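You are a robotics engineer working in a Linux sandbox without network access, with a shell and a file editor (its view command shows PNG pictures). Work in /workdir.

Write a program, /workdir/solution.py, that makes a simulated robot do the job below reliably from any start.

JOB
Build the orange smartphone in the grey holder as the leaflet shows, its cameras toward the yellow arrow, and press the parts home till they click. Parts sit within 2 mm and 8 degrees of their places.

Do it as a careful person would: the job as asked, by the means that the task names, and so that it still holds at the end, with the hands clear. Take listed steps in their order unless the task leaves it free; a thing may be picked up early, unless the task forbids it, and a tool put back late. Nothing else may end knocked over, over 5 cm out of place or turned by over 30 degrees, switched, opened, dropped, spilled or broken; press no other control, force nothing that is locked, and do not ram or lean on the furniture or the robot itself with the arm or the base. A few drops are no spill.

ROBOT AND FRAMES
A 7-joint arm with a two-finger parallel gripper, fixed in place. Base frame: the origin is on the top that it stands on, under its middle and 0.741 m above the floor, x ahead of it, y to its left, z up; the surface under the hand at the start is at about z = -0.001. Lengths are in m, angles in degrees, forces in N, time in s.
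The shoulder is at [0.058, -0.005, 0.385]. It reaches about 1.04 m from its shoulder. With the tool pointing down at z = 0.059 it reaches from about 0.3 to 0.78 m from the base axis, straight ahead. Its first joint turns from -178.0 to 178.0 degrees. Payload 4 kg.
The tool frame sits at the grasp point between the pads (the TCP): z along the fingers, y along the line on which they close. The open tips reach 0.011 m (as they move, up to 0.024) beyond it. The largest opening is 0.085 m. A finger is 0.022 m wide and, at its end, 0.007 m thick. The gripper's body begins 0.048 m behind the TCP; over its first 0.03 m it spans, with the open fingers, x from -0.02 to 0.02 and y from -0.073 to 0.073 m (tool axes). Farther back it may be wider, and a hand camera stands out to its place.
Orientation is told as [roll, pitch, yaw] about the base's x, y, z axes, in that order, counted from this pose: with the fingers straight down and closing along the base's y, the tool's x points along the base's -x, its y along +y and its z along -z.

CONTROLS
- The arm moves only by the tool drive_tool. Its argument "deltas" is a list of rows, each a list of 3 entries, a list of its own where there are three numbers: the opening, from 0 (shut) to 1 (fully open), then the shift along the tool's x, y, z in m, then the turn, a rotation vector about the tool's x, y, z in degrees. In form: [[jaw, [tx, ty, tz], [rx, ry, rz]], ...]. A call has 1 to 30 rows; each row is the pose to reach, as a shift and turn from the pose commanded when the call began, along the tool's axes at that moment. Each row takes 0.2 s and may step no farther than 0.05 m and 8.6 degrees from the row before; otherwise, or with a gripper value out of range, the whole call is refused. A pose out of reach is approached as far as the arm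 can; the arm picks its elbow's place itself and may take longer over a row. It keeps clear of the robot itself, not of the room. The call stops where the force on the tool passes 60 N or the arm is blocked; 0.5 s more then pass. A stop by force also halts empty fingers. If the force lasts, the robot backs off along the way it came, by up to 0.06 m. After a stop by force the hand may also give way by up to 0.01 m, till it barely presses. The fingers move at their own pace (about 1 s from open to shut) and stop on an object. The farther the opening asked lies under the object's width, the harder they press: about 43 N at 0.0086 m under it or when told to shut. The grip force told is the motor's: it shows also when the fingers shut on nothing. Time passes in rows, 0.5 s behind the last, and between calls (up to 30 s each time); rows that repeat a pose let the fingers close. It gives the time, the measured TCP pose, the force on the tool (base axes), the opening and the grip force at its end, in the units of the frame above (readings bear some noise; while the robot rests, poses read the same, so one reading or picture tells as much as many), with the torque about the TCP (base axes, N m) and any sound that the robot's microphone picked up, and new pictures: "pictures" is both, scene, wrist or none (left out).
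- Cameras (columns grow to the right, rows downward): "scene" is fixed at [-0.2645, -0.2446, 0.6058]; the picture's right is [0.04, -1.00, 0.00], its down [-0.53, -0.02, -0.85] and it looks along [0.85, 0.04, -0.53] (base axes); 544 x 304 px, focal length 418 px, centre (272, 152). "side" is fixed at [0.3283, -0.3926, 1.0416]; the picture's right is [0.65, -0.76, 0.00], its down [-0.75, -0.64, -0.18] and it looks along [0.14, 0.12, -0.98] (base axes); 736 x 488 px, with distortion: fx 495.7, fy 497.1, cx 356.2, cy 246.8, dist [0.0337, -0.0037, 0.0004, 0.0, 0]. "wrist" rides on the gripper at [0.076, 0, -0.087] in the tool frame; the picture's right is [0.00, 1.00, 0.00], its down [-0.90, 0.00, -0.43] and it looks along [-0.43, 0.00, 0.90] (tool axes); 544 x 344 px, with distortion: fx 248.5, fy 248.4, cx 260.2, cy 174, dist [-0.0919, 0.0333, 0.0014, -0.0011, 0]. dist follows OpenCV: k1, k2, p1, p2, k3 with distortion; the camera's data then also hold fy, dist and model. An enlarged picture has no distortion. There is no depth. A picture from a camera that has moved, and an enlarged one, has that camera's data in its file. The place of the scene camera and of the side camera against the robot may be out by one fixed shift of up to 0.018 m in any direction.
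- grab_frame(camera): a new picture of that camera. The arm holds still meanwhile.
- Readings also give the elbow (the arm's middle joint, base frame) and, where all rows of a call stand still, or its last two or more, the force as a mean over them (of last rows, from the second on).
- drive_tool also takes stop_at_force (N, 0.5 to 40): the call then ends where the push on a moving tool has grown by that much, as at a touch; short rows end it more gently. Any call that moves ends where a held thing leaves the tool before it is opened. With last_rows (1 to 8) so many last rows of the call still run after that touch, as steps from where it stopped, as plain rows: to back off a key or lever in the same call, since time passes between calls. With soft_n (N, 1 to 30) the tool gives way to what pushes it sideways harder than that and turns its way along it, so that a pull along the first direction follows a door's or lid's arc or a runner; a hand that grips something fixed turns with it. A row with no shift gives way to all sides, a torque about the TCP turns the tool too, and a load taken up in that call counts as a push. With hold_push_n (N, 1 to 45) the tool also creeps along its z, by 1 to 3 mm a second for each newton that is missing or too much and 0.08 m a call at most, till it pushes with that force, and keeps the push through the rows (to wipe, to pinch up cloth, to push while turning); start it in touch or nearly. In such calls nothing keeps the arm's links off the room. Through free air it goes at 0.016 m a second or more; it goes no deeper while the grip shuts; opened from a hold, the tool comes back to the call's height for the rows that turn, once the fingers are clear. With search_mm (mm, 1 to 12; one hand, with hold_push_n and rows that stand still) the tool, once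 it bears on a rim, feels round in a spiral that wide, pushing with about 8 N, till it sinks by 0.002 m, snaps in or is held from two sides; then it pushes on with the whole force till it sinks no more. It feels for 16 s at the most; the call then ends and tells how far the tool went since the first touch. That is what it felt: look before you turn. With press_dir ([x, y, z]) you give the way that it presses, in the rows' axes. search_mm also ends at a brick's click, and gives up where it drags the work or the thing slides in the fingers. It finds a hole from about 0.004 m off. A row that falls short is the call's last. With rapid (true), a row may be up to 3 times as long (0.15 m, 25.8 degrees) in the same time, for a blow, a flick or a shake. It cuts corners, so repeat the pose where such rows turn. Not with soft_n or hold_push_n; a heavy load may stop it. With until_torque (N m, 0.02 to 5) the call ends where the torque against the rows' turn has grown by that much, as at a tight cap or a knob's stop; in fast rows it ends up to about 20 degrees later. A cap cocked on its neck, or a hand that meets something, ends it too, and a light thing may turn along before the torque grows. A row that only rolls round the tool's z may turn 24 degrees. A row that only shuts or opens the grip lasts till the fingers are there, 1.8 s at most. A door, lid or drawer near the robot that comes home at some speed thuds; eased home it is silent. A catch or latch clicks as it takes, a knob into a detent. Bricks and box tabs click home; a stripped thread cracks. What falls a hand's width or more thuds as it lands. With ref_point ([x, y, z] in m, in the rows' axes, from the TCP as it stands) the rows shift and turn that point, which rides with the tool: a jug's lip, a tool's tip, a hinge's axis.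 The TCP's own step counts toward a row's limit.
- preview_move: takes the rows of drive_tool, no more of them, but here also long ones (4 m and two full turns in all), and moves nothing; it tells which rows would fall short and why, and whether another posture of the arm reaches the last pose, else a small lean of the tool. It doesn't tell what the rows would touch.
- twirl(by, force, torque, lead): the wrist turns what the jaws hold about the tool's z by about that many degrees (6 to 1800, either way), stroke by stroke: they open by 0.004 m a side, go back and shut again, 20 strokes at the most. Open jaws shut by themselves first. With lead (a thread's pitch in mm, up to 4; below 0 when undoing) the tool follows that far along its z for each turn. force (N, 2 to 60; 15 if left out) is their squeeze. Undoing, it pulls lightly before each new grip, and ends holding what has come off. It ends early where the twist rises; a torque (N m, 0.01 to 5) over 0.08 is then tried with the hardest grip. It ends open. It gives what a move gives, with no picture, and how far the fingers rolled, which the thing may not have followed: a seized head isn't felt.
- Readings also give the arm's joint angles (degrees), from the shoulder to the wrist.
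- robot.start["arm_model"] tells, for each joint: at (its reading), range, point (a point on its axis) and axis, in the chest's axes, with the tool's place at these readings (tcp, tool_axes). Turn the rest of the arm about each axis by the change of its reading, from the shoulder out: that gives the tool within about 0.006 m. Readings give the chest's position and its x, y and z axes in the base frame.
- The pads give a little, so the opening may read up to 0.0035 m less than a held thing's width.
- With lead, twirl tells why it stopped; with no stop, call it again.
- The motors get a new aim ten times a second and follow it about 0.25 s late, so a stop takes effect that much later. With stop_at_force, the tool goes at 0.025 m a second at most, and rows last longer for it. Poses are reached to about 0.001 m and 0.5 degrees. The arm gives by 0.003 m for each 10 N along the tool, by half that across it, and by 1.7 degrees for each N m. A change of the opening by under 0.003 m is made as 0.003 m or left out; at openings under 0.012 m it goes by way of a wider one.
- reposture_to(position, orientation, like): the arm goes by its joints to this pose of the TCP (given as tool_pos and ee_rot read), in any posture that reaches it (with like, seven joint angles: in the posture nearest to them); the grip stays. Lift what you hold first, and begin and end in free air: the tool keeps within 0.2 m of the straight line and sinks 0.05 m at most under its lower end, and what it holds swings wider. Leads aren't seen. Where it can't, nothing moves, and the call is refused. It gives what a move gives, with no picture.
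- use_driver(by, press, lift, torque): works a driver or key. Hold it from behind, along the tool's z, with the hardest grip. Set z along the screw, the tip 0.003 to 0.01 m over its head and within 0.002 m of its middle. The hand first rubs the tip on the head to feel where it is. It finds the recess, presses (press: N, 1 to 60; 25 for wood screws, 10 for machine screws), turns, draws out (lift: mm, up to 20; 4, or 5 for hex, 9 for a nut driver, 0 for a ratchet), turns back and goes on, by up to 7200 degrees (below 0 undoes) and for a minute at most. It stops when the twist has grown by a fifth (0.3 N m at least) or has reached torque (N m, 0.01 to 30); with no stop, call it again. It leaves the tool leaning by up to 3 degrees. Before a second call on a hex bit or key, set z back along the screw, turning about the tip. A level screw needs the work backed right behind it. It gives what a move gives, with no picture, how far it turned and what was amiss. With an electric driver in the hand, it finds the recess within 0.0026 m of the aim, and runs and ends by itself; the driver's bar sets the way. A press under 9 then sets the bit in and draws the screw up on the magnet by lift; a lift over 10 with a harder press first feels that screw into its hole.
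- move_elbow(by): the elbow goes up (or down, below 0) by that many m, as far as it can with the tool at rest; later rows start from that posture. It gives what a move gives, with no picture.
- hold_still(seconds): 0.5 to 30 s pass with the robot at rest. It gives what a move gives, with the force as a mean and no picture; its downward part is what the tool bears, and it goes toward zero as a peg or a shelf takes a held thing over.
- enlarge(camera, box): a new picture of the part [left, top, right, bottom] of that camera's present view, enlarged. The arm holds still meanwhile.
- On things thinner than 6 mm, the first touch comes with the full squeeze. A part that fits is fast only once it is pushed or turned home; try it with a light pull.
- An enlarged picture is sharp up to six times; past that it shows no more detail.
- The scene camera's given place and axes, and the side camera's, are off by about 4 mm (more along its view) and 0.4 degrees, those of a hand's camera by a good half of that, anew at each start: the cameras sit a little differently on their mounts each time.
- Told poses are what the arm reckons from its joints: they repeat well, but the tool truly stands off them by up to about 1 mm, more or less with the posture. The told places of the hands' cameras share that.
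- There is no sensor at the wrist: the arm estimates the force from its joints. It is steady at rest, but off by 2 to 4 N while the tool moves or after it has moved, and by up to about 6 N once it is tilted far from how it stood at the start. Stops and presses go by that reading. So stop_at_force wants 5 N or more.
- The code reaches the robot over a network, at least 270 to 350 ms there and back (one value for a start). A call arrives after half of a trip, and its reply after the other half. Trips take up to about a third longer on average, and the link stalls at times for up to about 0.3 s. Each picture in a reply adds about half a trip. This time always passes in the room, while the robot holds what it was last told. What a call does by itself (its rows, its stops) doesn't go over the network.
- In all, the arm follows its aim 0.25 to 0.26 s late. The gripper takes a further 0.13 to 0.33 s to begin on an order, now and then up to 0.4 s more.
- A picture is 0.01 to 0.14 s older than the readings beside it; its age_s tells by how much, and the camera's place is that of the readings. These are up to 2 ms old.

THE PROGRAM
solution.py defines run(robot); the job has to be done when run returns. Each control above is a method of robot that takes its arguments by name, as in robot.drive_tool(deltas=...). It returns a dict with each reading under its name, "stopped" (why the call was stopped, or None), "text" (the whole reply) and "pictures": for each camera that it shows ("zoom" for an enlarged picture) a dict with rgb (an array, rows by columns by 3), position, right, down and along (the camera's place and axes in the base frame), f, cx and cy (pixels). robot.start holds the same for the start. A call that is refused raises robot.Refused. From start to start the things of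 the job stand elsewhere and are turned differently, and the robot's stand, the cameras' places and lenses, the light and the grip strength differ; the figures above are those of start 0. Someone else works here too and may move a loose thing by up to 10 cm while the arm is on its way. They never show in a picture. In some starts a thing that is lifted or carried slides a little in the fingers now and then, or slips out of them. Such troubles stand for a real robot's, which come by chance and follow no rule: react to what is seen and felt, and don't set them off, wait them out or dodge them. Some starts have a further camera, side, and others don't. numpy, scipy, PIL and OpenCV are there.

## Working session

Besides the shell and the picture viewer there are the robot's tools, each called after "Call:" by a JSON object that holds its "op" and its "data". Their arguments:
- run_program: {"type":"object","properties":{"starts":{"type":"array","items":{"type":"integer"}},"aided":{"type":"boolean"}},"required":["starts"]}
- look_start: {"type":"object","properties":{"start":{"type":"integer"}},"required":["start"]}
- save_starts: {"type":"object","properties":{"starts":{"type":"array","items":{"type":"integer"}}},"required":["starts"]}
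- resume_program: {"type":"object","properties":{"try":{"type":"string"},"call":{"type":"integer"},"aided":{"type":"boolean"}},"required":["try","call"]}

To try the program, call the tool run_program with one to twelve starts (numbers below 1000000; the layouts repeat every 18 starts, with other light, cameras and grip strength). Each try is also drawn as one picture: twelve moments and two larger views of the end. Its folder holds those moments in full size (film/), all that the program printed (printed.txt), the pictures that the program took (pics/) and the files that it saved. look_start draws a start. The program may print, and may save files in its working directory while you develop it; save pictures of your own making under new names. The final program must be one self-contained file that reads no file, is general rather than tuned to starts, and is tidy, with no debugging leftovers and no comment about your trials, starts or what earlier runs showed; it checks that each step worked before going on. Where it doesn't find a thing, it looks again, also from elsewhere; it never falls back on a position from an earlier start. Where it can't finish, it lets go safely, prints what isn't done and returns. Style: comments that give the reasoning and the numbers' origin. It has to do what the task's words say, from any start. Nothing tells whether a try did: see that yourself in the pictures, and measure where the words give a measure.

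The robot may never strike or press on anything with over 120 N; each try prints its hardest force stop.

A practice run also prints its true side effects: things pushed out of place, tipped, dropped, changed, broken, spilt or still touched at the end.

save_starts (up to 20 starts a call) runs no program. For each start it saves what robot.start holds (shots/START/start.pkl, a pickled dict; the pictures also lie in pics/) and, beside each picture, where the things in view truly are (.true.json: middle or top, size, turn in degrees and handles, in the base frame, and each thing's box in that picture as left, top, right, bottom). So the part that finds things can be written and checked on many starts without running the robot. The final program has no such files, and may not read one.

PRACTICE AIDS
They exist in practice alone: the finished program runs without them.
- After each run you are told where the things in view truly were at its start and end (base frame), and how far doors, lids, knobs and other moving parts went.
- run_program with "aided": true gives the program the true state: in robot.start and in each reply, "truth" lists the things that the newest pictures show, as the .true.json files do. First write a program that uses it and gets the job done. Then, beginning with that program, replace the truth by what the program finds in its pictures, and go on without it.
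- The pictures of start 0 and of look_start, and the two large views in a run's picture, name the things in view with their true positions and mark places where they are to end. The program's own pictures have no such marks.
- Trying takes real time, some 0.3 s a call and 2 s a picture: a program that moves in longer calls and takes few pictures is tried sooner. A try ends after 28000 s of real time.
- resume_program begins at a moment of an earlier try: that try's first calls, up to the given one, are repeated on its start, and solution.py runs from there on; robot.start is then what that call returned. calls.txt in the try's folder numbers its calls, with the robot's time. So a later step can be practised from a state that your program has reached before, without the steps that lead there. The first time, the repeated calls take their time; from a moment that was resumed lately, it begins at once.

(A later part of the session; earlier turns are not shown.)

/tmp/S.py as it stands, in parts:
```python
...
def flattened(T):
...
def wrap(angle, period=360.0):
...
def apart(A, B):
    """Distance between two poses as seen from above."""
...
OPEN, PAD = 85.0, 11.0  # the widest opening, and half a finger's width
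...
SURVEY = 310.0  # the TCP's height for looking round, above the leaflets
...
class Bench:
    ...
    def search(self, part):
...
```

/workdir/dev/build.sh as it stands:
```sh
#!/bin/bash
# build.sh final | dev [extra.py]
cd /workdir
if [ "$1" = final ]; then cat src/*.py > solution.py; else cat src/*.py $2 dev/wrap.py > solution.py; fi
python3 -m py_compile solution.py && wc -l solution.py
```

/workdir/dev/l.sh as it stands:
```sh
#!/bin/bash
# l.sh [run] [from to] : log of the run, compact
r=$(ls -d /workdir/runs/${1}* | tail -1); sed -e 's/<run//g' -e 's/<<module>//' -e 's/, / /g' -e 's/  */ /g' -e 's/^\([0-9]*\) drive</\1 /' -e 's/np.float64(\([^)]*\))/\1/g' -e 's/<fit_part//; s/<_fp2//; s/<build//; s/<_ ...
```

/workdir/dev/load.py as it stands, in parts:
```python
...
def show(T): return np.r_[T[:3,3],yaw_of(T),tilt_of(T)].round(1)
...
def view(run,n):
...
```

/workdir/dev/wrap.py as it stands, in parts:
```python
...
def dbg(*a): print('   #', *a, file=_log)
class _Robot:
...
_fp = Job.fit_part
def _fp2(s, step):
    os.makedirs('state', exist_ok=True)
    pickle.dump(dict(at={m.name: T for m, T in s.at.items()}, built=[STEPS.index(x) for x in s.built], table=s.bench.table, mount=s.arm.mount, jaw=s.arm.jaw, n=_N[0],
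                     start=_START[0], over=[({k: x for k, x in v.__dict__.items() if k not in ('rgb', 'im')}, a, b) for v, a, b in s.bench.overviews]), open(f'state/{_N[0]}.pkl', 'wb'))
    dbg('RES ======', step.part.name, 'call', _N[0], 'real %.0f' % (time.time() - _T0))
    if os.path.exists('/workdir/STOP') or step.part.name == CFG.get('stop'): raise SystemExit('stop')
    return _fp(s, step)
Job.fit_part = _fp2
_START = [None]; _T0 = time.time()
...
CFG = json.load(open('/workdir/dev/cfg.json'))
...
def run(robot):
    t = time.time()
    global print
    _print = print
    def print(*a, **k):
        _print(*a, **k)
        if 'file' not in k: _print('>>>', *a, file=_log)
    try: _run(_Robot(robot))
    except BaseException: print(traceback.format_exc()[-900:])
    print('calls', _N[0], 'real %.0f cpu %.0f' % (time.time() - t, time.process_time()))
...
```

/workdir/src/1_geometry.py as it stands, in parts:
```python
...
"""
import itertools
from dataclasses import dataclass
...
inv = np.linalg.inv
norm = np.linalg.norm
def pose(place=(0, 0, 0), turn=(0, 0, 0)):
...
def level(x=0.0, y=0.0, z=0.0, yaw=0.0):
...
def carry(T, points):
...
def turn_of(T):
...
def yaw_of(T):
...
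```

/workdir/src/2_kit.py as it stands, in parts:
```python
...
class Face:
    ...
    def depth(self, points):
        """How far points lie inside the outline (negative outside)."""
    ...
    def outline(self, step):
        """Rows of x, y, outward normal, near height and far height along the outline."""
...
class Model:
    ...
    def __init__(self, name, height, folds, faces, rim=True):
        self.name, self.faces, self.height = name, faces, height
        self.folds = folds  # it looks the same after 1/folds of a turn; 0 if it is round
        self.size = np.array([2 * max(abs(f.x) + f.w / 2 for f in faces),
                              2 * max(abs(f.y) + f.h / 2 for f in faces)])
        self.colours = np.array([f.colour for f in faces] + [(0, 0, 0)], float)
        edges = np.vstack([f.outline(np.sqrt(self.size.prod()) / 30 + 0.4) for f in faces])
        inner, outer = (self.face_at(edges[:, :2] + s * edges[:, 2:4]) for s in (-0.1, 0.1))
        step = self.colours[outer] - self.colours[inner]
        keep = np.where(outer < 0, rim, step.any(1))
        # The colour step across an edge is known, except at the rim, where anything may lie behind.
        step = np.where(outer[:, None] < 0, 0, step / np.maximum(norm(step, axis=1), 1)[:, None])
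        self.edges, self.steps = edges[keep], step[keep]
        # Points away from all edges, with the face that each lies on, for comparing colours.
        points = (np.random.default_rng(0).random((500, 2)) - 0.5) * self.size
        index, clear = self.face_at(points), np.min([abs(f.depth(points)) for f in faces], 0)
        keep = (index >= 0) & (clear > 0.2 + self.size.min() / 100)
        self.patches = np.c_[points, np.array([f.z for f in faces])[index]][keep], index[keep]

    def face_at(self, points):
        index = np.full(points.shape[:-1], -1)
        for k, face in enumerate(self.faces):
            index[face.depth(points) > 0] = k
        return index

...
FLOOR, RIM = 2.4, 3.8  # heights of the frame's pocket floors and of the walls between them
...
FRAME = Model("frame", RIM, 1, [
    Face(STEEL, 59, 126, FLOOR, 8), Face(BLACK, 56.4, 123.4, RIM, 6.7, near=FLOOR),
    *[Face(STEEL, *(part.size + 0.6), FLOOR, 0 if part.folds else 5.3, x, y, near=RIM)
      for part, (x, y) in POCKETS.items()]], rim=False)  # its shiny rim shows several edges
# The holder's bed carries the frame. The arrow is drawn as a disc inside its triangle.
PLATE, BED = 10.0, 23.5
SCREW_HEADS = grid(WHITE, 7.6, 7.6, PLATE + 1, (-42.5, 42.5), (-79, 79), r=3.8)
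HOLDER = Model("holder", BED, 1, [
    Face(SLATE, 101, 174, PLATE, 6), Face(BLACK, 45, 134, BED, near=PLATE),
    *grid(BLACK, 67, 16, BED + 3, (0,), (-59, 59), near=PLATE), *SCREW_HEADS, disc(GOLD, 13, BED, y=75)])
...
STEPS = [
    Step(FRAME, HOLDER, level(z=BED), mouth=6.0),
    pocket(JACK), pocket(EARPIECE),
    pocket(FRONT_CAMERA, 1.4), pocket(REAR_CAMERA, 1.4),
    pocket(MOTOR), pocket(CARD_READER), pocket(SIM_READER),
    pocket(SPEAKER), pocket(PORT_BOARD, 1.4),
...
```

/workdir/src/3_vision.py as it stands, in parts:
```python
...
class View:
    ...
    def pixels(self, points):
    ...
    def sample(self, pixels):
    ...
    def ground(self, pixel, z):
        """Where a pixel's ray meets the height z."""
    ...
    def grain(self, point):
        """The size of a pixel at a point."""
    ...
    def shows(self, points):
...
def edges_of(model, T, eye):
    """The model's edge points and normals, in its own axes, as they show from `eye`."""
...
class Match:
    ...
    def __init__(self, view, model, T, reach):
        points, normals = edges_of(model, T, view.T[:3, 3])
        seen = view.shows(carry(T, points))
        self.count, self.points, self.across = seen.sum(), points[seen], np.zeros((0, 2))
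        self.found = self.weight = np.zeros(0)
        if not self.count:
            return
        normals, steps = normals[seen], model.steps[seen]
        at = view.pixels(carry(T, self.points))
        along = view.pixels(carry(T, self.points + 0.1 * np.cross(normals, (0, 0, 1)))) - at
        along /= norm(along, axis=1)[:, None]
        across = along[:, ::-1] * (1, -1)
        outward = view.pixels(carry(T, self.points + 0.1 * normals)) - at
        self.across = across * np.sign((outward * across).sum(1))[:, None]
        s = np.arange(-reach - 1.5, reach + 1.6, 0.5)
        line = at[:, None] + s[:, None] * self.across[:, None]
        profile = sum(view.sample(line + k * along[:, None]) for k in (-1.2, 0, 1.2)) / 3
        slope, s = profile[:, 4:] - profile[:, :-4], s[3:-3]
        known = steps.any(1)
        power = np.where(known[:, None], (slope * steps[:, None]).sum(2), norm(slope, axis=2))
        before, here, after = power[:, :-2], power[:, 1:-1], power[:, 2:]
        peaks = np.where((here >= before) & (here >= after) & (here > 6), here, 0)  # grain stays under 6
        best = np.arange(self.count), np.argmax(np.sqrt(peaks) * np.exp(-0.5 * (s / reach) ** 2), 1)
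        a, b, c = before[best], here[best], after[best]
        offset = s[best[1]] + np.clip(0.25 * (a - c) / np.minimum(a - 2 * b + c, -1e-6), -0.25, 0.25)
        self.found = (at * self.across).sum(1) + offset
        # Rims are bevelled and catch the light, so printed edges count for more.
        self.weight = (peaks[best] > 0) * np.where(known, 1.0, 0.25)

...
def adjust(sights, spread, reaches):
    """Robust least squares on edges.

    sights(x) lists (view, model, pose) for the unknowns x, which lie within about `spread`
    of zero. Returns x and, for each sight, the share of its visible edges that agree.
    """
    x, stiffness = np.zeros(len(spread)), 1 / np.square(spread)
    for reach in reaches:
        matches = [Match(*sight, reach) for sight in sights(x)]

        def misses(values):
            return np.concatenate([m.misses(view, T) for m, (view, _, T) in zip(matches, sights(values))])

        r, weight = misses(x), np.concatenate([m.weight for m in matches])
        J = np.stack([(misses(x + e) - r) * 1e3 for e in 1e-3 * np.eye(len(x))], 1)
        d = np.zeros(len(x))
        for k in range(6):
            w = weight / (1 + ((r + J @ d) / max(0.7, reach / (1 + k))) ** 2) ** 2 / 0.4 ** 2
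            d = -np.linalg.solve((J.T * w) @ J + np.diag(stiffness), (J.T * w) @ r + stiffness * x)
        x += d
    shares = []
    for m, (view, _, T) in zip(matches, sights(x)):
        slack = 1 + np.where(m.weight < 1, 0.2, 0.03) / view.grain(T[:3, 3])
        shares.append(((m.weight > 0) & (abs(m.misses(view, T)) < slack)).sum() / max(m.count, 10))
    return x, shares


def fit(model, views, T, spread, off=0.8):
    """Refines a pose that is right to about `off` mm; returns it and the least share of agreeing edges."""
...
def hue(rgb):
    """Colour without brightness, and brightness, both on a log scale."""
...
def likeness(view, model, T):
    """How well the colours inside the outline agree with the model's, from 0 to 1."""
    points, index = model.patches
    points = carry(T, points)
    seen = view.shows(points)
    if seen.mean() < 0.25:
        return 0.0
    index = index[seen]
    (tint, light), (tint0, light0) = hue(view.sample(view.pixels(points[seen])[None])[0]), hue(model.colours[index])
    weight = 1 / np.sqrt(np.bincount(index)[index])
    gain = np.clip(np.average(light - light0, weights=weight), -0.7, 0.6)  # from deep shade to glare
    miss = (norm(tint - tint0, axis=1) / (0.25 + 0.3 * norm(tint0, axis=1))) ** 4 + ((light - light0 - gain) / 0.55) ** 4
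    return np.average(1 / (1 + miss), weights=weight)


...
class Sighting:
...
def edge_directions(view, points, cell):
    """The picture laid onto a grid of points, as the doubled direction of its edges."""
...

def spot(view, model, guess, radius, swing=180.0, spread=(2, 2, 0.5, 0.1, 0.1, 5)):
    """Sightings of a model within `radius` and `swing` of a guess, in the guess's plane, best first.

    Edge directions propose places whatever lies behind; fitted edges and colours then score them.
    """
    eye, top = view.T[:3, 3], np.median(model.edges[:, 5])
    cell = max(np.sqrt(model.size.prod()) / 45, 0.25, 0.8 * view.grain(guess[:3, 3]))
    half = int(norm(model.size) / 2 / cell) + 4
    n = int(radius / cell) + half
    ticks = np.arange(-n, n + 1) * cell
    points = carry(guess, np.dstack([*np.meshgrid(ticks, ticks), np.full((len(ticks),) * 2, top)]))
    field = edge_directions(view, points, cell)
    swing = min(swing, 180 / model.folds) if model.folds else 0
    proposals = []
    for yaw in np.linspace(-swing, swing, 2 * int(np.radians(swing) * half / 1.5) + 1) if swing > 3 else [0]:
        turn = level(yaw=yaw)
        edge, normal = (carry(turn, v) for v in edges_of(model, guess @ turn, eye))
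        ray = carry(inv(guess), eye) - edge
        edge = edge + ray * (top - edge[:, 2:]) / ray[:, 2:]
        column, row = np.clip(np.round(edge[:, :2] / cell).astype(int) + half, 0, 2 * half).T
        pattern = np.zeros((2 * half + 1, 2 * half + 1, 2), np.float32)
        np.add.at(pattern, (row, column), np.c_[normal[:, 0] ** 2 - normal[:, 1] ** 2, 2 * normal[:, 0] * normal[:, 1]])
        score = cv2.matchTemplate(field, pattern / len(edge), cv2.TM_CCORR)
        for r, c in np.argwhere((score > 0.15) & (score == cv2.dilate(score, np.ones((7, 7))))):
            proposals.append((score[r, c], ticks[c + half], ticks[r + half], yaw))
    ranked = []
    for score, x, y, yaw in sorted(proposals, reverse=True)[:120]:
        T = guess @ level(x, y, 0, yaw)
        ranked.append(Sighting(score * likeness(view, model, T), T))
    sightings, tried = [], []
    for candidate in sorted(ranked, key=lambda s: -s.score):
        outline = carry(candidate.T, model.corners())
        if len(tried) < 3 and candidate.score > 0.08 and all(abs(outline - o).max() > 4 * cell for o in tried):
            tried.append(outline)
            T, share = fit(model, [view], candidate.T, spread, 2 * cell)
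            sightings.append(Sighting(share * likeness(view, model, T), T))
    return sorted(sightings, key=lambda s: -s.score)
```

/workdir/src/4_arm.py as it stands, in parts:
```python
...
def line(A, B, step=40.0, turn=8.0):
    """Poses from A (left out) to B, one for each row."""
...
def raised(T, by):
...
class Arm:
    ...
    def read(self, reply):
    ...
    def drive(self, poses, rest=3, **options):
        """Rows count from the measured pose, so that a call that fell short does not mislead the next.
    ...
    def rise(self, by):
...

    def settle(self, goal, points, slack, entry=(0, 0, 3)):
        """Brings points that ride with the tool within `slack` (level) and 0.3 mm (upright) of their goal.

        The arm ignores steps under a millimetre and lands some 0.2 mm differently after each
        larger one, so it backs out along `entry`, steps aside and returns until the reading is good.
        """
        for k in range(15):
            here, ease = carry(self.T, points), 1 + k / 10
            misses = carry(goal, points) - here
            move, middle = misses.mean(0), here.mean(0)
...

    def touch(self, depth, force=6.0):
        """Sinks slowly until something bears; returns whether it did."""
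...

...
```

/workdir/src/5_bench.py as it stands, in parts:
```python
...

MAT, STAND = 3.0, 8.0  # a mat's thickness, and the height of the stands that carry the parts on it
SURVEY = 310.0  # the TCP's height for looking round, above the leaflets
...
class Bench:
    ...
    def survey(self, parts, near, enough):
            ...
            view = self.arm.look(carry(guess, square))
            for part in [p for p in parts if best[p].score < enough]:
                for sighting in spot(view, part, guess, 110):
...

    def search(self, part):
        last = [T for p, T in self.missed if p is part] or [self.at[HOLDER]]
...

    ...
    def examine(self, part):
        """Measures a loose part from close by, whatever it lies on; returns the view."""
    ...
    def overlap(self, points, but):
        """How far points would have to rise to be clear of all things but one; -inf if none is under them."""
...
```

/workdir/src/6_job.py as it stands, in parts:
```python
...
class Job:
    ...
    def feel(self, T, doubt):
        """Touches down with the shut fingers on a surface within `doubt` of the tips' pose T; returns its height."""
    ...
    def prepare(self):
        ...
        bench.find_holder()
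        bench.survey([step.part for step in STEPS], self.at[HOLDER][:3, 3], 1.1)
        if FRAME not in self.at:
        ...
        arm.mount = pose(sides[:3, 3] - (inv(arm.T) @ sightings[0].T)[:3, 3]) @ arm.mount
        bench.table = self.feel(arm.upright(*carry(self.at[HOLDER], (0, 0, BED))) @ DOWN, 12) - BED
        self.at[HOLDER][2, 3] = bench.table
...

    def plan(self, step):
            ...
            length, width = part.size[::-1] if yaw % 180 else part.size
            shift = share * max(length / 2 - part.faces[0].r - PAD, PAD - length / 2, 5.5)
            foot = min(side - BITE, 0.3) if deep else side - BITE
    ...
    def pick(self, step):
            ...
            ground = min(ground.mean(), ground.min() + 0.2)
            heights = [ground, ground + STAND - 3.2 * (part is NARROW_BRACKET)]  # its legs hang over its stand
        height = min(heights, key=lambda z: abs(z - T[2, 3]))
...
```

```bash
cd /workdir && python3 - <<'P'
def sub(f,*pairs):
    s=open(f).read()
    for a,b in zip(pairs[::2],pairs[1::2]):
        assert s.count(a)==1,(f,a,s.count(a)); s=s.replace(a,b)
    open(f,'w').write(s)
open('dev/sub.py','w').write('''def sub(f,*pairs):
    f='/workdir/'+f; s=open(f).read()
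    for a,b in zip(pairs[::2],pairs[1::2]):
        if isinstance(a,tuple): i=s.index(a[0]); j=s.index(a[1],i) if a[1] else len(s); s=s[:i]+b+s[j:]
        else: assert s.count(a)==1,(f,a,s.count(a)); s=s.replace(a,b)
    open(f,'w').write(s)
''')
exec(open('dev/sub.py').read())
sub('src/2_kit.py',
("        edges = np.vstack([f.outline","    def face_at"),
'''        outlines = [f.outline(np.sqrt(self.size.prod()) / 40 + 0.4) for f in faces]
        edges = np.vstack(outlines)
        inner, outer = (self.face_at(edges[:, :2] + s * edges[:, 2:4]) for s in (-0.1, 0.1))
        step = self.colours[outer] - self.colours[inner]
        keep = np.where(outer < 0, rim, step.any(1))
        # The colour step across an edge is known, except at the rim, where anything may lie behind.
        step = np.where(outer[:, None] < 0, 0, step / np.maximum(norm(step, axis=1), 1)[:, None])
        self.edges, self.steps = edges[keep], step[keep]
        self.widths = np.repeat([min(f.w, f.h) for f in faces], [len(o) for o in outlines])[keep]
        # Points away from all edges, with the face that each lies on, for comparing colours.
        points = (np.random.default_rng(0).random((300, 2)) - 0.5) * self.size
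        index, clear = self.face_at(points), np.min([abs(f.depth(points)) for f in faces], 0)
        keep = (index >= 0) & (clear > 0.2 + self.size.min() / 100)
        self.patches = np.c_[points, np.array([f.z for f in faces])[index]][keep], index[keep]

    @functools.lru_cache(maxsize=None)
    def blurred(self, blur):
        """The colours at the patches when details are smeared over `blur` mm."""
        points, own = self.patches
        index = self.face_at(points[:, None, :2] + blur * np.random.default_rng(0).normal(size=(24, 2)))
        return self.colours[np.where(index < 0, own[:, None], index)].mean(1)

''',
"PLATE, BED = 10.0, 23.5","PLATE, BED = 10.2, 24.0")
sub('src/1_geometry.py',"import itertools","import functools\nimport itertools")
sub('src/3_vision.py',
"        seen = view.shows(carry(T, points))\n","        seen = view.shows(carry(T, points)) & (model.widths > 3 * view.grain(T[:3, 3]))\n",
'''    (tint, light), (tint0, light0) = hue(view.sample(view.pixels(points[seen])[None])[0]), hue(model.colours[index])
''','''    tint, light = hue(view.sample(view.pixels(points[seen])[None])[0])
    tint0, light0 = hue(model.blurred(round(1.2 * view.grain(T[:3, 3]), 1))[seen])
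''',
("def spot(",None),
'''def spot(view, model, guess, radius, swing=180.0, spread=(2, 2, 0.5, 0.1, 0.1, 5)):
    """Sightings of a model within `radius` and `swing` of a guess, in the guess's plane, best first.

    Edge directions propose places whatever lies behind; fitted edges and colours then score them.
    A wide search is made on a coarse grid first.
    """
    eye, top, coarse = view.T[:3, 3], np.median(model.edges[:, 5]), radius > 30
    size = np.sqrt(model.size.prod())
    cell = max(size / 30 + 0.4 if coarse else size / 45, 0.25, 0.8 * view.grain(guess[:3, 3]))
    half = int(norm(model.size) / 2 / cell) + 3
    n = int(radius / cell) + half
    ticks = np.arange(-n, n + 1) * cell
    points = carry(guess, np.dstack([*np.meshgrid(ticks, ticks), np.full((len(ticks),) * 2, top)]))
    field = edge_directions(view, points, cell)
    swing = min(swing, 180 / model.folds) if model.folds else 0
    yaws = np.linspace(-swing, swing, 2 * int(np.radians(swing) * half / 1.7 + 1) + 1) if swing > 3 else [0]
    scores = []
    for yaw in yaws:
        turn = level(yaw=yaw)
        edge, normal = (carry(turn, v[model.widths > 2 * cell]) for v in edges_of(model, guess @ turn, eye))
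        ray = carry(inv(guess), eye) - edge
        edge = edge + ray * (top - edge[:, 2:]) / ray[:, 2:]
        column, row = np.clip(np.round(edge[:, :2] / cell).astype(int) + half, 0, 2 * half).T
        pattern = np.zeros((2 * half + 1, 2 * half + 1, 2), np.float32)
        np.add.at(pattern, (row, column), np.c_[normal[:, 0] ** 2 - normal[:, 1] ** 2, 2 * normal[:, 0] * normal[:, 1]])
        scores.append(cv2.matchTemplate(field, pattern / len(edge), cv2.TM_CCORR))
    scores = np.array(scores)
    best, ranked = scores.max(0), []
    peaks = np.argwhere((best > 0.15) & (best == cv2.dilate(best, np.ones((5, 5)))))
    for r, c in sorted(peaks, key=lambda peak: -best[tuple(peak)])[:25]:
        # Edges hardly tell a thing from itself turned end for end; its colours do.
        for reverse in (0, 180) if swing == 180 else (0,):
            T = guess @ level(ticks[c + half], ticks[r + half], 0, yaws[scores[:, r, c].argmax()] + reverse)
            ranked.append(Sighting(best[r, c] * likeness(view, model, T), T))
    sightings = []
    for candidate in sorted(ranked, key=lambda s: -s.score)[:3]:
        if candidate.score > 0.08 and coarse:
            sightings += spot(view, model, candidate.T, min(3 * cell, 30), 8, spread)[:1]
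        elif candidate.score > 0.08 and not any(s.score > 0.9 for s in sightings):
            T, share = fit(model, [view], candidate.T, spread, 2 * cell)
            sightings.append(Sighting(share * likeness(view, model, T), T))
    return sorted(sightings, key=lambda s: -s.score)


''')
sub('src/4_arm.py',
("    def settle(","    def touch("),
'''    def settle(self, goal, points, slack, entry=(0, 0, 0)):
        """Brings points that ride with the tool within `slack` (level) and 0.25 mm (upright) of their goal.

        The arm ignores steps under a millimetre, and after a larger one it lands some 0.25 mm long
        or short. So it backs out along `entry`, steps to and fro along each axis that is still off,
        and returns, until the reading is good.
        """
        for k in range(15):
            here, ease = carry(self.T, points), 1 + k / 12
            misses = carry(goal, points) - here
            move, middle = misses.mean(0), here.mean(0)
            off = abs(move) > np.array([slack, slack, 0.25]) * ease
            askew = (abs(misses - move) > np.array([1.2 * slack, 1.2 * slack, 0.3]) * ease).any()
            if not (askew or off.any()):
                return
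            # Small misses are mostly chance, and are not passed on to the aim in full.
            move *= off * np.where(abs(move) > 0.9, 1, 0.6)
            there = pose(middle + move, askew * 0.8 * turn_of(goal @ inv(self.T))) @ pose(-middle) @ self.T
            if askew or off[:2].any():
                outside = pose(entry) @ there
                aside = pose(1.6 * off) @ outside @ level(yaw=1.2 * askew)
                path = [outside] * bool(np.any(entry)) + line(pose(entry) @ self.T, aside) + [aside, outside, outside]
            else:
                path = [raised(there, 1.6)] * 2
            self.drive(path + [there], rest=3)

''')
sub('src/5_bench.py',"MAT, STAND = 3.0, 8.0","MAT, STAND = 3.8, 7.0")
sub('src/6_job.py',
"self.at[HOLDER][:3, 3], 1.1)","self.at[HOLDER][:3, 3], 0.85)",
"STAND - 3.2 * (part","STAND - 3.0 * (part",
'''        bench.table = self.feel(''','''        # The fingers are too small to tell the camera's distance well. The frame tells it, once it is touched.
        bench.examine(FRAME)
        height = self.feel(level(*carry(self.at[FRAME], (0, 0, FLOOR)), yaw_of(arm.T)), 4) - FLOOR
        arm.rise(12)
        bench.examine(FRAME)
        ray = sides[:3, 3] - arm.mount[:3, 3]
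        arm.mount = pose(ray / ray[2] * (self.at[FRAME][2, 3] - height)) @ arm.mount
        bench.table = self.feel(''')
P
cat > /tmp/a.py <<'P'
exec(open('/workdir/dev/load.py').read())
import os,re
run=sys.argv[1]; r=sorted(glob.glob(f'/workdir/runs/{run}*'))[-1]; table=float(sys.argv[2])
ns=[int(l.split()[0]) for l in open(r+'/log.txt') if re.match(r'\d+ look<_look2<survey',l)][:19]
res={}; t=time.time()
for n in ns:
    v=view(run,n); g=level(*v.ground(v.shape/2,table+7),yaw_of(v.tool))
    for st in STEPS:
        for s in spot(v,st.part,g,110): res.setdefault(st.part.name,[]).append((round(float(s.score*v.shows(carry(s.T,st.part.patches[0])).mean()),2),n,*show(s.T)[[0,1,3]].round().astype(int).tolist()))
print(time.time()-t)
for k,x in res.items():
    x.sort(reverse=True); print(k,x[0],[y[0] for y in x[1:5] if abs(y[2]-x[0][2])+abs(y[3]-x[0][3])<15],[y for y in x if abs(y[2]-x[0][2])+abs(y[3]-x[0][3])>15][:1])
P
cp /tmp/a.py dev/sv.py; python3 dev/sv.py 019 -3
```

```text
97.65280055999756
frame (0.98, 10, 395, -126, -54) [0.86, 0.8, 0.37, 0.34] [(0.27, 10, 379, -137, -54)]
headphone jack (0.92, 32, 470, 78, 127) [0.57] [(0.38, 10, 287, -59, 39)]
earpiece (0.99, 18, 522, 6, 126) [0.96] [(0.61, 14, 597, -333, 125)]
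front camera (0.84, 32, 496, 42, 126) [0.8, 0.79] [(0.43, 22, 871, -138, 45)]
rear camera (0.95, 212, 549, -32, 126) [0.95, 0.86] [(0.54, 18, 702, 49, 57)]
vibration motor (0.97, 19, 350, -66, 89) [0.93, 0.81] [(0.38, 41, 766, -623, 52)]
memory card reader (0.96, 19, 368, 4, 126) [] [(0.81, 14, 598, -333, 35)]
sim reader (1.0, 212, 396, -33, 126) [1.0, 0.56, 0.52, 0.5] [(0.48, 14, 545, -370, 37)]
loudspeaker (0.98, 14, 597, -333, 125) [0.98, 0.89] [(0.79, 15, 395, -152, 36)]
charging port board (0.92, 10, 288, -65, -54) [0.87, 0.38] [(0.44, 8, 438, -100, 126)]
main board (0.84, 18, 491, -53, -54) [0.82, 0.8, 0.35, 0.33] [(0.21, 18, 500, -66, -54)]
large shield (1.0, 212, 449, 3, 126) [1.0, 1.0] [(0.9, 10, 364, -170, 125)]
small shield (0.98, 32, 420, 44, 126) [0.97, 0.97] [(0.63, 18, 627, 62, 26)]
battery (0.78, 13, 539, -382, -55) [0.72, 0.42, 0.41] [(0.44, 10, 394, -126, 36)]
wide bracket (1.0, 13, 453, -275, -25) [0.99] [(0.54, 41, 782, -549, 45)]
narrow bracket (0.9, 5, 732, -266, 125) [0.73, 0.63] [(0.61, 10, 401, -148, 36)]
fingerprint sensor (0.75, 14, 670, -340, 57) [] [(0.63, 10, 381, -162, 78)]
camera glass (0.84, 5, 641, -300, 35) [0.74] [(0.35, 18, 481, -41, 126)]
orange cover (0.55, 38, 829, -414, 96) [0.51, 0.43, 0.42, 0.39] [(0.22, 38, 857, -378, 5)]
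```

```bash
cd /workdir && python3 - <<'P'
exec(open('dev/sub.py').read())
sub('src/3_vision.py',
'''        shares.append(((m.weight > 0) & (abs(m.misses(view, T)) < slack)).sum() / max(m.count, 10))
''','''        agree = (m.weight > 0) & (abs(m.misses(view, T)) < slack)
        # Many things have a like outline, so the pattern inside has to agree as well.
        kinds = [agree[kind].mean() for kind in (m.known, ~m.known) if kind.sum() >= 6]
        shares.append(np.prod(kinds) ** (1 / len(kinds)) if kinds else 0.0)
''',
'''        self.found = self.weight = np.zeros(0)
''','''        self.found = self.weight = np.zeros(0)
        self.known = known = model.steps[seen].any(1)
''',"        known = steps.any(1)\n","")
sub('src/5_bench.py',
("            for part in [p for p in parts if best","    def search"),
'''            for part in sorted((p for p in parts if best[p].score < enough), key=lambda p: -p.size.prod()):
                for sighting in spot(view, part, guess, 100, spread=(4, 4, 5, 0.1, 0.1, 5)):
                    # A sighting counts less where it is cut off, where another thing is, or where it misled before.
                    T = flattened(sighting.T)
                    sighting.score *= view.shows(carry(T, part.patches[0])).mean()
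                    sighting.score *= 0.7 ** (np.isfinite(self.overlap(T[None, :3, 3], part))
                                              + sum(p is part and apart(T, was) < 12 for p, was in self.missed))
                    if sighting.score > best[part].score:
                        best[part], self.at[part] = sighting, T

''')
P
sed -i 's/spot(v,st.part,g,110)/spot(v,st.part,g,100,spread=(4,4,5,.1,.1,5))/; s/\[:19\]/[:18]/' dev/sv.py; python3 -m cProfile -s tottime dev/sv.py 019 -7.7 | head -36 | cut -c1-150; nproc; python3 -c "import cv2; print(cv2.getNumThreads(), cv2.__version__)"
```

```text
79.31054878234863
frame (0.98, 10, 395, -126, -54) [0.86, 0.8, 0.35, 0.32] [(0.27, 10, 378, -137, -54)]
earpiece (1.0, 18, 521, 7, 126) [0.96] [(0.61, 14, 599, -333, 125)]
front camera (0.86, 32, 495, 43, 126) [0.82] [(0.44, 22, 875, -135, 38)]
rear camera (0.95, 18, 549, -31, 126) [0.87] [(0.47, 14, 602, -331, 40)]
vibration motor (0.98, 19, 343, -65, 89) [0.98] [(0.39, 41, 766, -623, 52)]
memory card reader (0.96, 19, 370, 4, 126) [] [(0.81, 14, 599, -333, 35)]
sim reader (1.0, 19, 395, -33, 126) [0.55, 0.5, 0.38] [(0.43, 38, 934, -556, 31)]
loudspeaker (0.97, 5, 596, -332, 125) [0.95] [(0.88, 15, 397, -159, 36)]
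charging port board (0.91, 10, 290, -66, -54) [0.87] [(0.34, 8, 438, -100, 126)]
main board (0.81, 18, 491, -53, -54) [0.76, 0.41, 0.39, 0.37] [(0.25, 18, 498, -64, -54)]
large shield (1.0, 32, 449, 3, 126) [1.0] [(0.9, 10, 362, -168, 126)]
small shield (0.98, 32, 420, 44, 126) [0.97] [(0.6, 18, 626, 65, 33)]
battery (0.79, 14, 538, -381, -55) [0.7] [(0.56, 10, 388, -129, 126)]
wide bracket (0.99, 15, 453, -274, -25) [0.99] [(0.56, 10, 366, -157, 126)]
narrow bracket (0.9, 5, 731, -265, 125) [0.72, 0.57] [(0.6, 15, 405, -152, 37)]
fingerprint sensor (0.67, 14, 666, -340, 57) [] [(0.62, 8, 445, -104, 78)]
camera glass (0.83, 5, 643, -301, 35) [0.73] [(0.38, 5, 598, -340, 36)]
headphone jack (0.92, 32, 469, 79, 126) [0.62, 0.5] [(0.37, 13, 555, -358, 35)]
orange cover (0.94, 38, 833, -415, 95) [0.94, 0.62] [(0.24, 44, 867, -446, -175)]
         18343277 function calls (18327671 primitive calls) in 79.771 seconds

   Ordered by: internal time

   ncalls  tottime  percall  cumtime  percall filename:lineno(function)
    19222   38.988    0.002   38.988    0.002 {matchTemplate}
   595747   14.059    0.000   14.059    0.000 {method 'reduce' of 'numpy.ufunc' objects}
    21835    4.397    0.000   21.050    0.001 S.py:305(shows)
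   431843    2.793    0.000    2.836    0.000 S.py:36(carry)
    33548    2.297    0.000    2.297    0.000 {remap}
   101203    1.931    0.000    1.931    0.000 S.py:288(pixels)
   306784    1.195    0.000    2.660    0.000 _linalg.py:557(inv)
     6320    0.950    0.000    6.170    0.001 S.py:327(__init__)
 1288/342    0.806    0.001   78.877    0.231 S.py:442(spot)
     1580    0.772    0.000    9.905    0.006 S.py:360(adjust)
    71226    0.680    0.000    0.910    0.000 _index_tricks_impl.py:344(__getitem__)
2
2 4.12.0
```

```bash
cd /workdir && sed -i 's/for _ in range(6):\n                try/X/' src/6_job.py && python3 - <<'P'
exec(open('dev/sub.py').read())
sub('dev/wrap.py',"    return _fp(s, step)\n","    _TRIES[step] = _TRIES.get(step, 0) + 1\n    if _TRIES[step] > CFG.get('tries', 99): raise SystemExit('tries')\n    return _fp(s, step)\n_TRIES = {}\n",
"traceback.format_exc()[-900:]","traceback.format_exc()[-(60 if sys.exc_info()[0] is SystemExit else 600):]")
P
echo '{"tries":3}' > dev/cfg.json; dev/build.sh dev
```

```text
1280 solution.py
```

Call:
{"op": "run_program", "data": {"starts": [7,3]}}

```text
start 7: the program ran to its end; ended at 139 s after 62 calls; force stops 0; side effects: none; picture: runs/021_start7/film.png
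truly, at the start (base frame, m): small phone frame middle [0.394, -0.125, 0.005], turned -54.0 degrees; phone earpiece middle [0.522, 0.006, 0.005], turned -54.0 degrees; headphone jack middle [0.468, 0.078, 0.005], turned -54.0 degrees; sim reader middle [0.395, -0.033, 0.004], turned -54.0 degrees; memory card reader middle [0.368, 0.004, 0.004], turned -54.0 degrees; vibration motor middle [0.351, -0.066, 0.005], turned -54.0 degrees; phone loudspeaker middle [0.596, -0.332, 0.005], turned -55.0 degrees; rear camera middle [0.549, -0.032, 0.005], turned -54.0 degrees; front camera middle [0.494, 0.043, 0.005], turned -54.0 degrees; small main board middle [0.49, -0.053, 0.004], turned -54.0 degrees; large shield middle [0.448, 0.004, 0.004], turned -54.0 degrees; small shield middle [0.419, 0.044, 0.004], turned -54.0 degrees; charging port board middle [0.288, -0.065, 0.005], turned -54.0 degrees; small phone battery middle [0.539, -0.38, 0.005], turned -55.0 degrees; wide board bracket middle [0.453, -0.272, -0.006], turned -25.0 degrees; narrow antenna bracket middle [0.732, -0.263, 0.002], turned -55.0 degrees
truly, at the end (base frame, m): small phone frame middle [0.394, -0.125, 0.005], turned -54.0 degrees; phone earpiece middle [0.522, 0.006, 0.005], turned -54.0 degrees; headphone jack middle [0.468, 0.078, 0.005], turned -54.0 degrees; sim reader middle [0.395, -0.033, 0.004], turned -54.0 degrees; memory card reader middle [0.368, 0.004, 0.004], turned -54.0 degrees; vibration motor middle [0.351, -0.066, 0.005], turned -54.0 degrees; phone loudspeaker middle [0.596, -0.332, 0.005], turned -55.0 degrees; rear camera middle [0.549, -0.032, 0.005], turned -54.0 degrees; front camera middle [0.494, 0.043, 0.005], turned -54.0 degrees; small main board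 middle [0.49, -0.053, 0.004], turned -54.0 degrees; large shield middle [0.448, 0.004, 0.004], turned -54.0 degrees; small shield middle [0.419, 0.044, 0.004], turned -54.0 degrees; charging port board middle [0.288, -0.065, 0.005], turned -54.0 degrees; small phone battery middle [0.539, -0.38, 0.005], turned -55.0 degrees; wide board bracket middle [0.453, -0.272, -0.006], turned -25.0 degrees; narrow antenna bracket middle [0.732, -0.263, 0.002], turned -55.0 degrees
 + 25])
    ~~~~~~~~~~^^^^^^^^^^^^^^^^^^^^^^^^^^^^^^^^^^^^^^^^^^^^^^^^^^^^^^^
  File "solution.py", line 563, in drive
    self.read(self.robot.drive_tool(deltas=rows, **options))
              ~~~~~~~~~~~~~~~~~~~~~^^^^^^^^^^^^^^^^^^^^^^^^
  File "solution.py", line 1190, in call
    try: r = getattr(s._r, n)(**k)
             ~~~~~~~~~~~~~~~~^^^^^
           ~~~~~~~~~~~~^^
Refused: 1.5411764705882354 is not a number from 0 to 1

calls 62 real 126 cpu 49

start 3: the program ran to its end; ended at 136 s after 58 calls; force stops 0; side effects: none; picture: runs/021_start3/film.png
truly, at the start (base frame, m): small phone frame middle [0.315, 0.206, 0.004], turned -117.0 degrees; phone earpiece middle [0.489, 0.153, 0.004], turned -117.0 degrees; headphone jack middle [0.529, 0.233, 0.005], turned -117.0 degrees; sim reader middle [0.397, 0.248, 0.004], turned -117.0 degrees; memory card reader middle [0.418, 0.289, 0.004], turned -117.0 degrees; phone loudspeaker middle [0.309, -0.073, 0.005], turned -123.0 degrees; rear camera middle [0.469, 0.111, 0.005], turned -117.0 degrees; front camera middle [0.51, 0.194, 0.005], turned -117.0 degrees; small main board middle [0.423, 0.154, 0.004], turned -117.0 degrees; large shield middle [0.454, 0.217, 0.004], turned -117.0 degrees; small shield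 middle [0.477, 0.262, 0.004], turned -117.0 degrees; charging port board middle [0.32, 0.329, 0.005], turned -117.0 degrees; small phone battery middle [0.242, -0.038, 0.005], turned -123.0 degrees; wide board bracket middle [0.491, -0.055, -0.006], turned -138.0 degrees; narrow antenna bracket middle [0.422, -0.174, 0.002], turned -123.0 degrees; orange phone cover middle [0.222, -0.208, -0.005], turned 74.0 degrees
truly, at the end (base frame, m): small phone frame middle [0.315, 0.206, 0.004], turned -117.0 degrees; phone earpiece middle [0.489, 0.153, 0.004], turned -117.0 degrees; headphone jack middle [0.529, 0.233, 0.005], turned -117.0 degrees; sim reader middle [0.397, 0.248, 0.004], turned -117.0 degrees; memory card reader middle [0.418, 0.289, 0.004], turned -117.0 degrees; vibration motor middle [0.348, 0.272, 0.004], turned -117.0 degrees; phone loudspeaker middle [0.309, -0.073, 0.005], turned -123.0 degrees; rear camera middle [0.469, 0.111, 0.005], turned -117.0 degrees; front camera middle [0.51, 0.194, 0.005], turned -117.0 degrees; small main board middle [0.423, 0.154, 0.004], turned -117.0 degrees; large shield middle [0.454, 0.217, 0.004], turned -117.0 degrees; small shield middle [0.477, 0.262, 0.004], turned -117.0 degrees; charging port board middle [0.32, 0.329, 0.005], turned -117.0 degrees; small phone battery middle [0.242, -0.038, 0.005], turned -123.0 degrees; wide board bracket middle [0.491, -0.055, -0.006], turned -138.0 degrees; narrow antenna bracket middle [0.422, -0.174, 0.002], turned -123.0 degrees
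 + 25])
    ~~~~~~~~~~^^^^^^^^^^^^^^^^^^^^^^^^^^^^^^^^^^^^^^^^^^^^^^^^^^^^^^^
  File "solution.py", line 563, in drive
    self.read(self.robot.drive_tool(deltas=rows, **options))
              ~~~~~~~~~~~~~~~~~~~~~^^^^^^^^^^^^^^^^^^^^^^^^
  File "solution.py", line 1190, in call
    try: r = getattr(s._r, n)(**k)
             ~~~~~~~~~~~~~~~~^^^^^
           ~~~~~~~~~~~~^^
Refused: 1.5411764705882354 is not a number from 0 to 1

calls 58 real 121 cpu 47
```

```bash
cd /workdir; ls runs | tail -2; dev/l.sh 021 | grep "RES [=ifs]\|>>>\|heard" | cut -c1-150
```

```text
021_start3
021_start7
 # RES survey 45 missing [] cpu 47
 # RES feel 50 z 5.56 off -0.59
 # RES feel 55 z 16.06 off -4.45
 # RES ====== frame call 57 real 119
>>> + 25])
>>> calls 62 real 126 cpu 49
```

```bash
cd /workdir && python3 - <<'P'
exec(open('dev/sub.py').read())
sub('src/6_job.py',"            shift = share * max(","            if width > OPEN - 10:\n                continue\n            shift = share * max(")
sub('dev/wrap.py',"traceback.format_exc()[-(60 if sys.exc_info()[0] is SystemExit else 600):])","traceback.format_exc()[-100:]); dbg(traceback.format_exc())")
P
dev/build.sh dev
```

```text
1282 solution.py
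```

Call:
{"op": "run_program", "data": {"starts": [7,3,13]}}

```text
start 7: the program ran to its end; ended at 297 s after 152 calls; force stops 0; side effects: none; picture: runs/022_start7/film.png
truly, at the start (base frame, m): small phone frame middle [0.394, -0.125, 0.005], turned -54.0 degrees; phone earpiece middle [0.522, 0.006, 0.005], turned -54.0 degrees; headphone jack middle [0.468, 0.078, 0.005], turned -54.0 degrees; sim reader middle [0.395, -0.033, 0.004], turned -54.0 degrees; memory card reader middle [0.368, 0.004, 0.004], turned -54.0 degrees; vibration motor middle [0.351, -0.066, 0.005], turned -54.0 degrees; phone loudspeaker middle [0.596, -0.332, 0.005], turned -55.0 degrees; rear camera middle [0.549, -0.032, 0.005], turned -54.0 degrees; front camera middle [0.494, 0.043, 0.005], turned -54.0 degrees; small main board middle [0.49, -0.053, 0.004], turned -54.0 degrees; large shield middle [0.448, 0.004, 0.004], turned -54.0 degrees; small shield middle [0.419, 0.044, 0.004], turned -54.0 degrees; charging port board middle [0.288, -0.065, 0.005], turned -54.0 degrees; small phone battery middle [0.539, -0.38, 0.005], turned -55.0 degrees; wide board bracket middle [0.453, -0.272, -0.006], turned -25.0 degrees; narrow antenna bracket middle [0.732, -0.263, 0.002], turned -55.0 degrees
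truly, at the end (base frame, m): small phone frame middle [0.395, -0.388, -0.006], turned -94.0 degrees; phone earpiece middle [0.522, 0.006, 0.005], turned -54.0 degrees; headphone jack middle [0.468, 0.078, 0.005], turned -54.0 degrees; sim reader middle [0.395, -0.033, 0.004], turned -54.0 degrees; memory card reader middle [0.368, 0.004, 0.004], turned -54.0 degrees; vibration motor middle [0.351, -0.066, 0.005], turned -54.0 degrees; phone loudspeaker middle [0.596, -0.332, 0.005], turned -55.0 degrees; rear camera middle [0.549, -0.032, 0.005], turned -54.0 degrees; front camera middle [0.494, 0.043, 0.005], turned -54.0 degrees; small main board middle [0.49, -0.053, 0.004], turned -54.0 degrees; large shield middle [0.448, 0.004, 0.004], turned -54.0 degrees; small shield middle [0.419, 0.044, 0.004], turned -54.0 degrees; charging port board middle [0.288, -0.065, 0.005], turned -54.0 degrees; small phone battery middle [0.539, -0.38, 0.005], turned -55.0 degrees; wide board bracket middle [0.453, -0.272, -0.006], turned -25.0 degrees; narrow antenna bracket middle [0.732, -0.263, 0.002], turned -55.0 degrees
the holder is not where it was; trying again
the arm stopped: stopped in row 6: the held thing left the tool; the commanded pose is now the measured one; trying again
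the holder is not where it was; trying again
it('tries')
                                            ^^^^^^^^^^^^^^^^^^^^^^^^^
SystemExit: tries

calls 152 real 264 cpu 60

start 3: the program ran to its end; ended at 499 s after 244 calls; force stops 0; side effects: ph leaflet is still touched; picture: runs/022_start3/film.png
truly, at the start (base frame, m): small phone frame middle [0.315, 0.206, 0.004], turned -117.0 degrees; phone earpiece middle [0.489, 0.153, 0.004], turned -117.0 degrees; headphone jack middle [0.529, 0.233, 0.005], turned -117.0 degrees; sim reader middle [0.397, 0.248, 0.004], turned -117.0 degrees; memory card reader middle [0.418, 0.289, 0.004], turned -117.0 degrees; phone loudspeaker middle [0.309, -0.073, 0.005], turned -123.0 degrees; rear camera middle [0.469, 0.111, 0.005], turned -117.0 degrees; front camera middle [0.51, 0.194, 0.005], turned -117.0 degrees; small main board middle [0.423, 0.154, 0.004], turned -117.0 degrees; large shield middle [0.454, 0.217, 0.004], turned -117.0 degrees; small shield middle [0.477, 0.262, 0.004], turned -117.0 degrees; charging port board middle [0.32, 0.329, 0.005], turned -117.0 degrees; small phone battery middle [0.242, -0.038, 0.005], turned -123.0 degrees; wide board bracket middle [0.491, -0.055, -0.006], turned -138.0 degrees; narrow antenna bracket middle [0.422, -0.174, 0.002], turned -123.0 degrees; orange phone cover middle [0.222, -0.208, -0.005], turned 74.0 degrees
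truly, at the end (base frame, m): small phone frame middle [0.39, 0.014, 0.017], turned -123.0 degrees; phone earpiece middle [0.436, -0.013, 0.02], turned -124.0 degrees; headphone jack middle [0.42, -0.032, 0.02], turned -123.0 degrees; sim reader middle [0.397, 0.248, 0.004], turned -117.0 degrees; memory card reader middle [0.418, 0.289, 0.004], turned -117.0 degrees; phone loudspeaker middle [0.309, -0.073, 0.005], turned -123.0 degrees; rear camera middle [0.469, 0.111, 0.005], turned -117.0 degrees; small main board middle [0.423, 0.154, 0.004], turned -117.0 degrees; large shield middle [0.454, 0.217, 0.004], turned -117.0 degrees; small shield middle [0.477, 0.262, 0.004], turned -117.0 degrees; charging port board middle [0.32, 0.329, 0.005], turned -117.0 degrees; small phone battery middle [0.242, -0.038, 0.005], turned -123.0 degrees; wide board bracket middle [0.491, -0.055, -0.006], turned -138.0 degrees; narrow antenna bracket middle [0.422, -0.174, 0.002], turned -123.0 degrees; orange phone cover middle [0.222, -0.208, -0.005], turned 74.0 degrees; camera glass middle [0.356, -0.101, 0.004], turned -123.0 degrees
the arm stopped: stopped in row 8: the held thing left the tool; the commanded pose is now the measured one; trying again
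the arm does not get to its aim; trying again
aise Trouble("the arm does not get to its aim")
<run_path>.Trouble: the arm does not get to its aim

calls 244 real 407 cpu 59

start 13: the program ran to its end; ended at 427 s after 186 calls; force stops 0; side effects: none; picture: runs/022_start13/film.png
truly, at the start (base frame, m): small phone frame middle [0.378, 0.108, 0.007], turned -112.0 degrees; phone earpiece middle [0.556, 0.069, 0.007], turned -112.0 degrees; headphone jack middle [0.59, 0.152, 0.007], turned -112.0 degrees; sim reader middle [0.457, 0.156, 0.007], turned -112.0 degrees; memory card reader middle [0.474, 0.199, 0.007], turned -112.0 degrees; vibration motor middle [0.406, 0.176, 0.007], turned -112.0 degrees; phone loudspeaker middle [0.289, -0.111, 0.007], turned -125.0 degrees; rear camera middle [0.539, 0.026, 0.008], turned -112.0 degrees; front camera middle [0.573, 0.111, 0.007], turned -112.0 degrees; small main board middle [0.49, 0.065, 0.006], turned -112.0 degrees; large shield middle [0.516, 0.13, 0.007], turned -112.0 degrees; small shield middle [0.535, 0.176, 0.007], turned -112.0 degrees; charging port board middle [0.373, 0.23, 0.007], turned -112.0 degrees; small phone battery middle [0.224, -0.074, 0.007], turned -125.0 degrees; wide board bracket middle [0.301, -0.327, -0.004], turned 101.0 degrees; narrow antenna bracket middle [0.4, -0.214, 0.004], turned -125.0 degrees
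truly, at the end (base frame, m): small phone frame middle [0.373, -0.04, 0.02], turned -126.0 degrees; phone earpiece middle [0.556, 0.069, 0.007], turned -112.0 degrees; headphone jack middle [0.398, -0.084, 0.024], turned -126.0 degrees; sim reader middle [0.457, 0.156, 0.007], turned -112.0 degrees; memory card reader middle [0.474, 0.199, 0.007], turned -112.0 degrees; vibration motor middle [0.406, 0.176, 0.007], turned -112.0 degrees; phone loudspeaker middle [0.289, -0.111, 0.007], turned -125.0 degrees; rear camera middle [0.539, 0.026, 0.008], turned -112.0 degrees; front camera middle [0.573, 0.111, 0.007], turned -112.0 degrees; small main board middle [0.49, 0.065, 0.006], turned -112.0 degrees; large shield middle [0.516, 0.13, 0.007], turned -112.0 degrees; small shield middle [0.535, 0.176, 0.007], turned -112.0 degrees; charging port board middle [0.373, 0.23, 0.007], turned -112.0 degrees; small phone battery middle [0.224, -0.074, 0.007], turned -125.0 degrees; wide board bracket middle [0.301, -0.327, -0.004], turned 101.0 degrees; narrow antenna bracket middle [0.4, -0.214, 0.004], turned -125.0 degrees
the headphone jack does not sit in the fingers; trying again
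it('tries')
                                            ^^^^^^^^^^^^^^^^^^^^^^^^^
SystemExit: tries

calls 186 real 336 cpu 53
```

```bash
cd /workdir; cat > dev/s.py <<'P'
#!/usr/bin/env python3
# summary of runs: s.py 022 [-q]
import sys,glob,re
for r in sorted(glob.glob(f'/workdir/runs/{sys.argv[1]}*')):
    out=[r.split('/')[-1]]; lastF=0
    for l in open(r+'/log.txt'):
        l=re.sub(r'np.float64\(([^)]*)\)',r'\1',l.strip())
        if m:=re.match(r'# RES ====== (.*) call (\d+)',l): out.append(f'{m[2]} {m[1][:9]}:')
        elif m:=re.match(r"# RES plan .*'yaw', (\S+), 'shift', (\S+), 'lean', (\S+), 'foot (\S+)', 'turn', (\S+), 'doubts', (\d+)",l):
            out[-1]=re.sub(r' \(y[^)]*\)$','',out[-1])+f' (y{m[1]}'+(f' s{float(m[2]):.0f}' if float(m[2]) else '')+(f' L{m[3]}' if m[3]!='0' else '')+(' aside' if m[5]=='None' else '')+(f' d{m[6]}' if m[6]!='0' else '')+')'
        elif m:=re.match(r'# RES inspect .*\[(.*)\]',l): v=eval(m[1]); out[-1]+=f' [{v[0]:.1f} {v[1]:.1f} {v[3]:.0f}]'.replace('0.','.')
        elif m:=re.match(r'# RES feel .* off (\S+)',l): out[-1]+=f' z{float(m[1]):.1f}'
        elif m:=re.match(r'# RES survey (\d+) missing (.*) cpu',l): out[-1]+=f' SURVEY@{m[1]}{m[2]}'
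        elif l.startswith('>>>'): out[-1]+=' !'+l[4:70].replace('; trying again','').replace('the ','')
        elif m:=re.search(r"^\d+ drive<(\w+).*F \[\S+ \S+ (\S+)\].*'heard': '([^']*)'",l): out[-1]+=f' {m[3]}@{float(m[2]):.0f}'+('' if m[1]=='press' else '/'+m[1])
    if '-q' in sys.argv: out=[o for k,o in enumerate(out) if k==0 or '!' in o or 'aside' in o or (k+1<len(out) and out[k+1].split(':')[0].split(' ',1)[1]==o.split(':')[0].split(' ',1)[1])]
    print('\n'.join(out))
P
chmod +x dev/s.py; dev/s.py 022
```

```text
022_start13 SURVEY@44[] z1.2 z-4.7
56 frame: (y-90) [-.4 .4 0] z-0.3 [-.5 .3 0]
103 headphone: (y180 d1) [-.3 3.4 2]
138 headphone: (y-90 s-6) !headphone jack does not sit in fingers
155 headphone: (y0) [.3 -3.4 2]
186 headphone: !it('tries') !calls 186 real 336 cpu 53
022_start3 SURVEY@42[] z0.7 z3.1
55 frame: (y90) [-.6 .2 -0] z-0.4 [-.6 .5 -0]
100 headphone: (y90 s3) [.3 .1 0] z-0.3 [.3 .1 0]
136 earpiece: (y0) [.1 -.2 -0] z-0.2 [.3 -.0 -0]
173 front cam: (y0 s6) !arm stopped: stopped in row 8: held thing left tool; t
187 front cam: SURVEY@234[] (y180 s-6 d9) !arm does not get to its aim !aise Trouble("arm does not get to its aim") !calls 244 real 407 cpu 59
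022_start7 SURVEY@43[] z-0.1 z-4.4
55 frame: (y-90) !holder is not where it was
74 frame: (y-90 d2) !arm stopped: stopped in row 6: held thing left tool; t
84 frame: SURVEY@132[] (y-90) !holder is not where it was
152 frame: !it('tries') !calls 152 real 264 cpu 60
```

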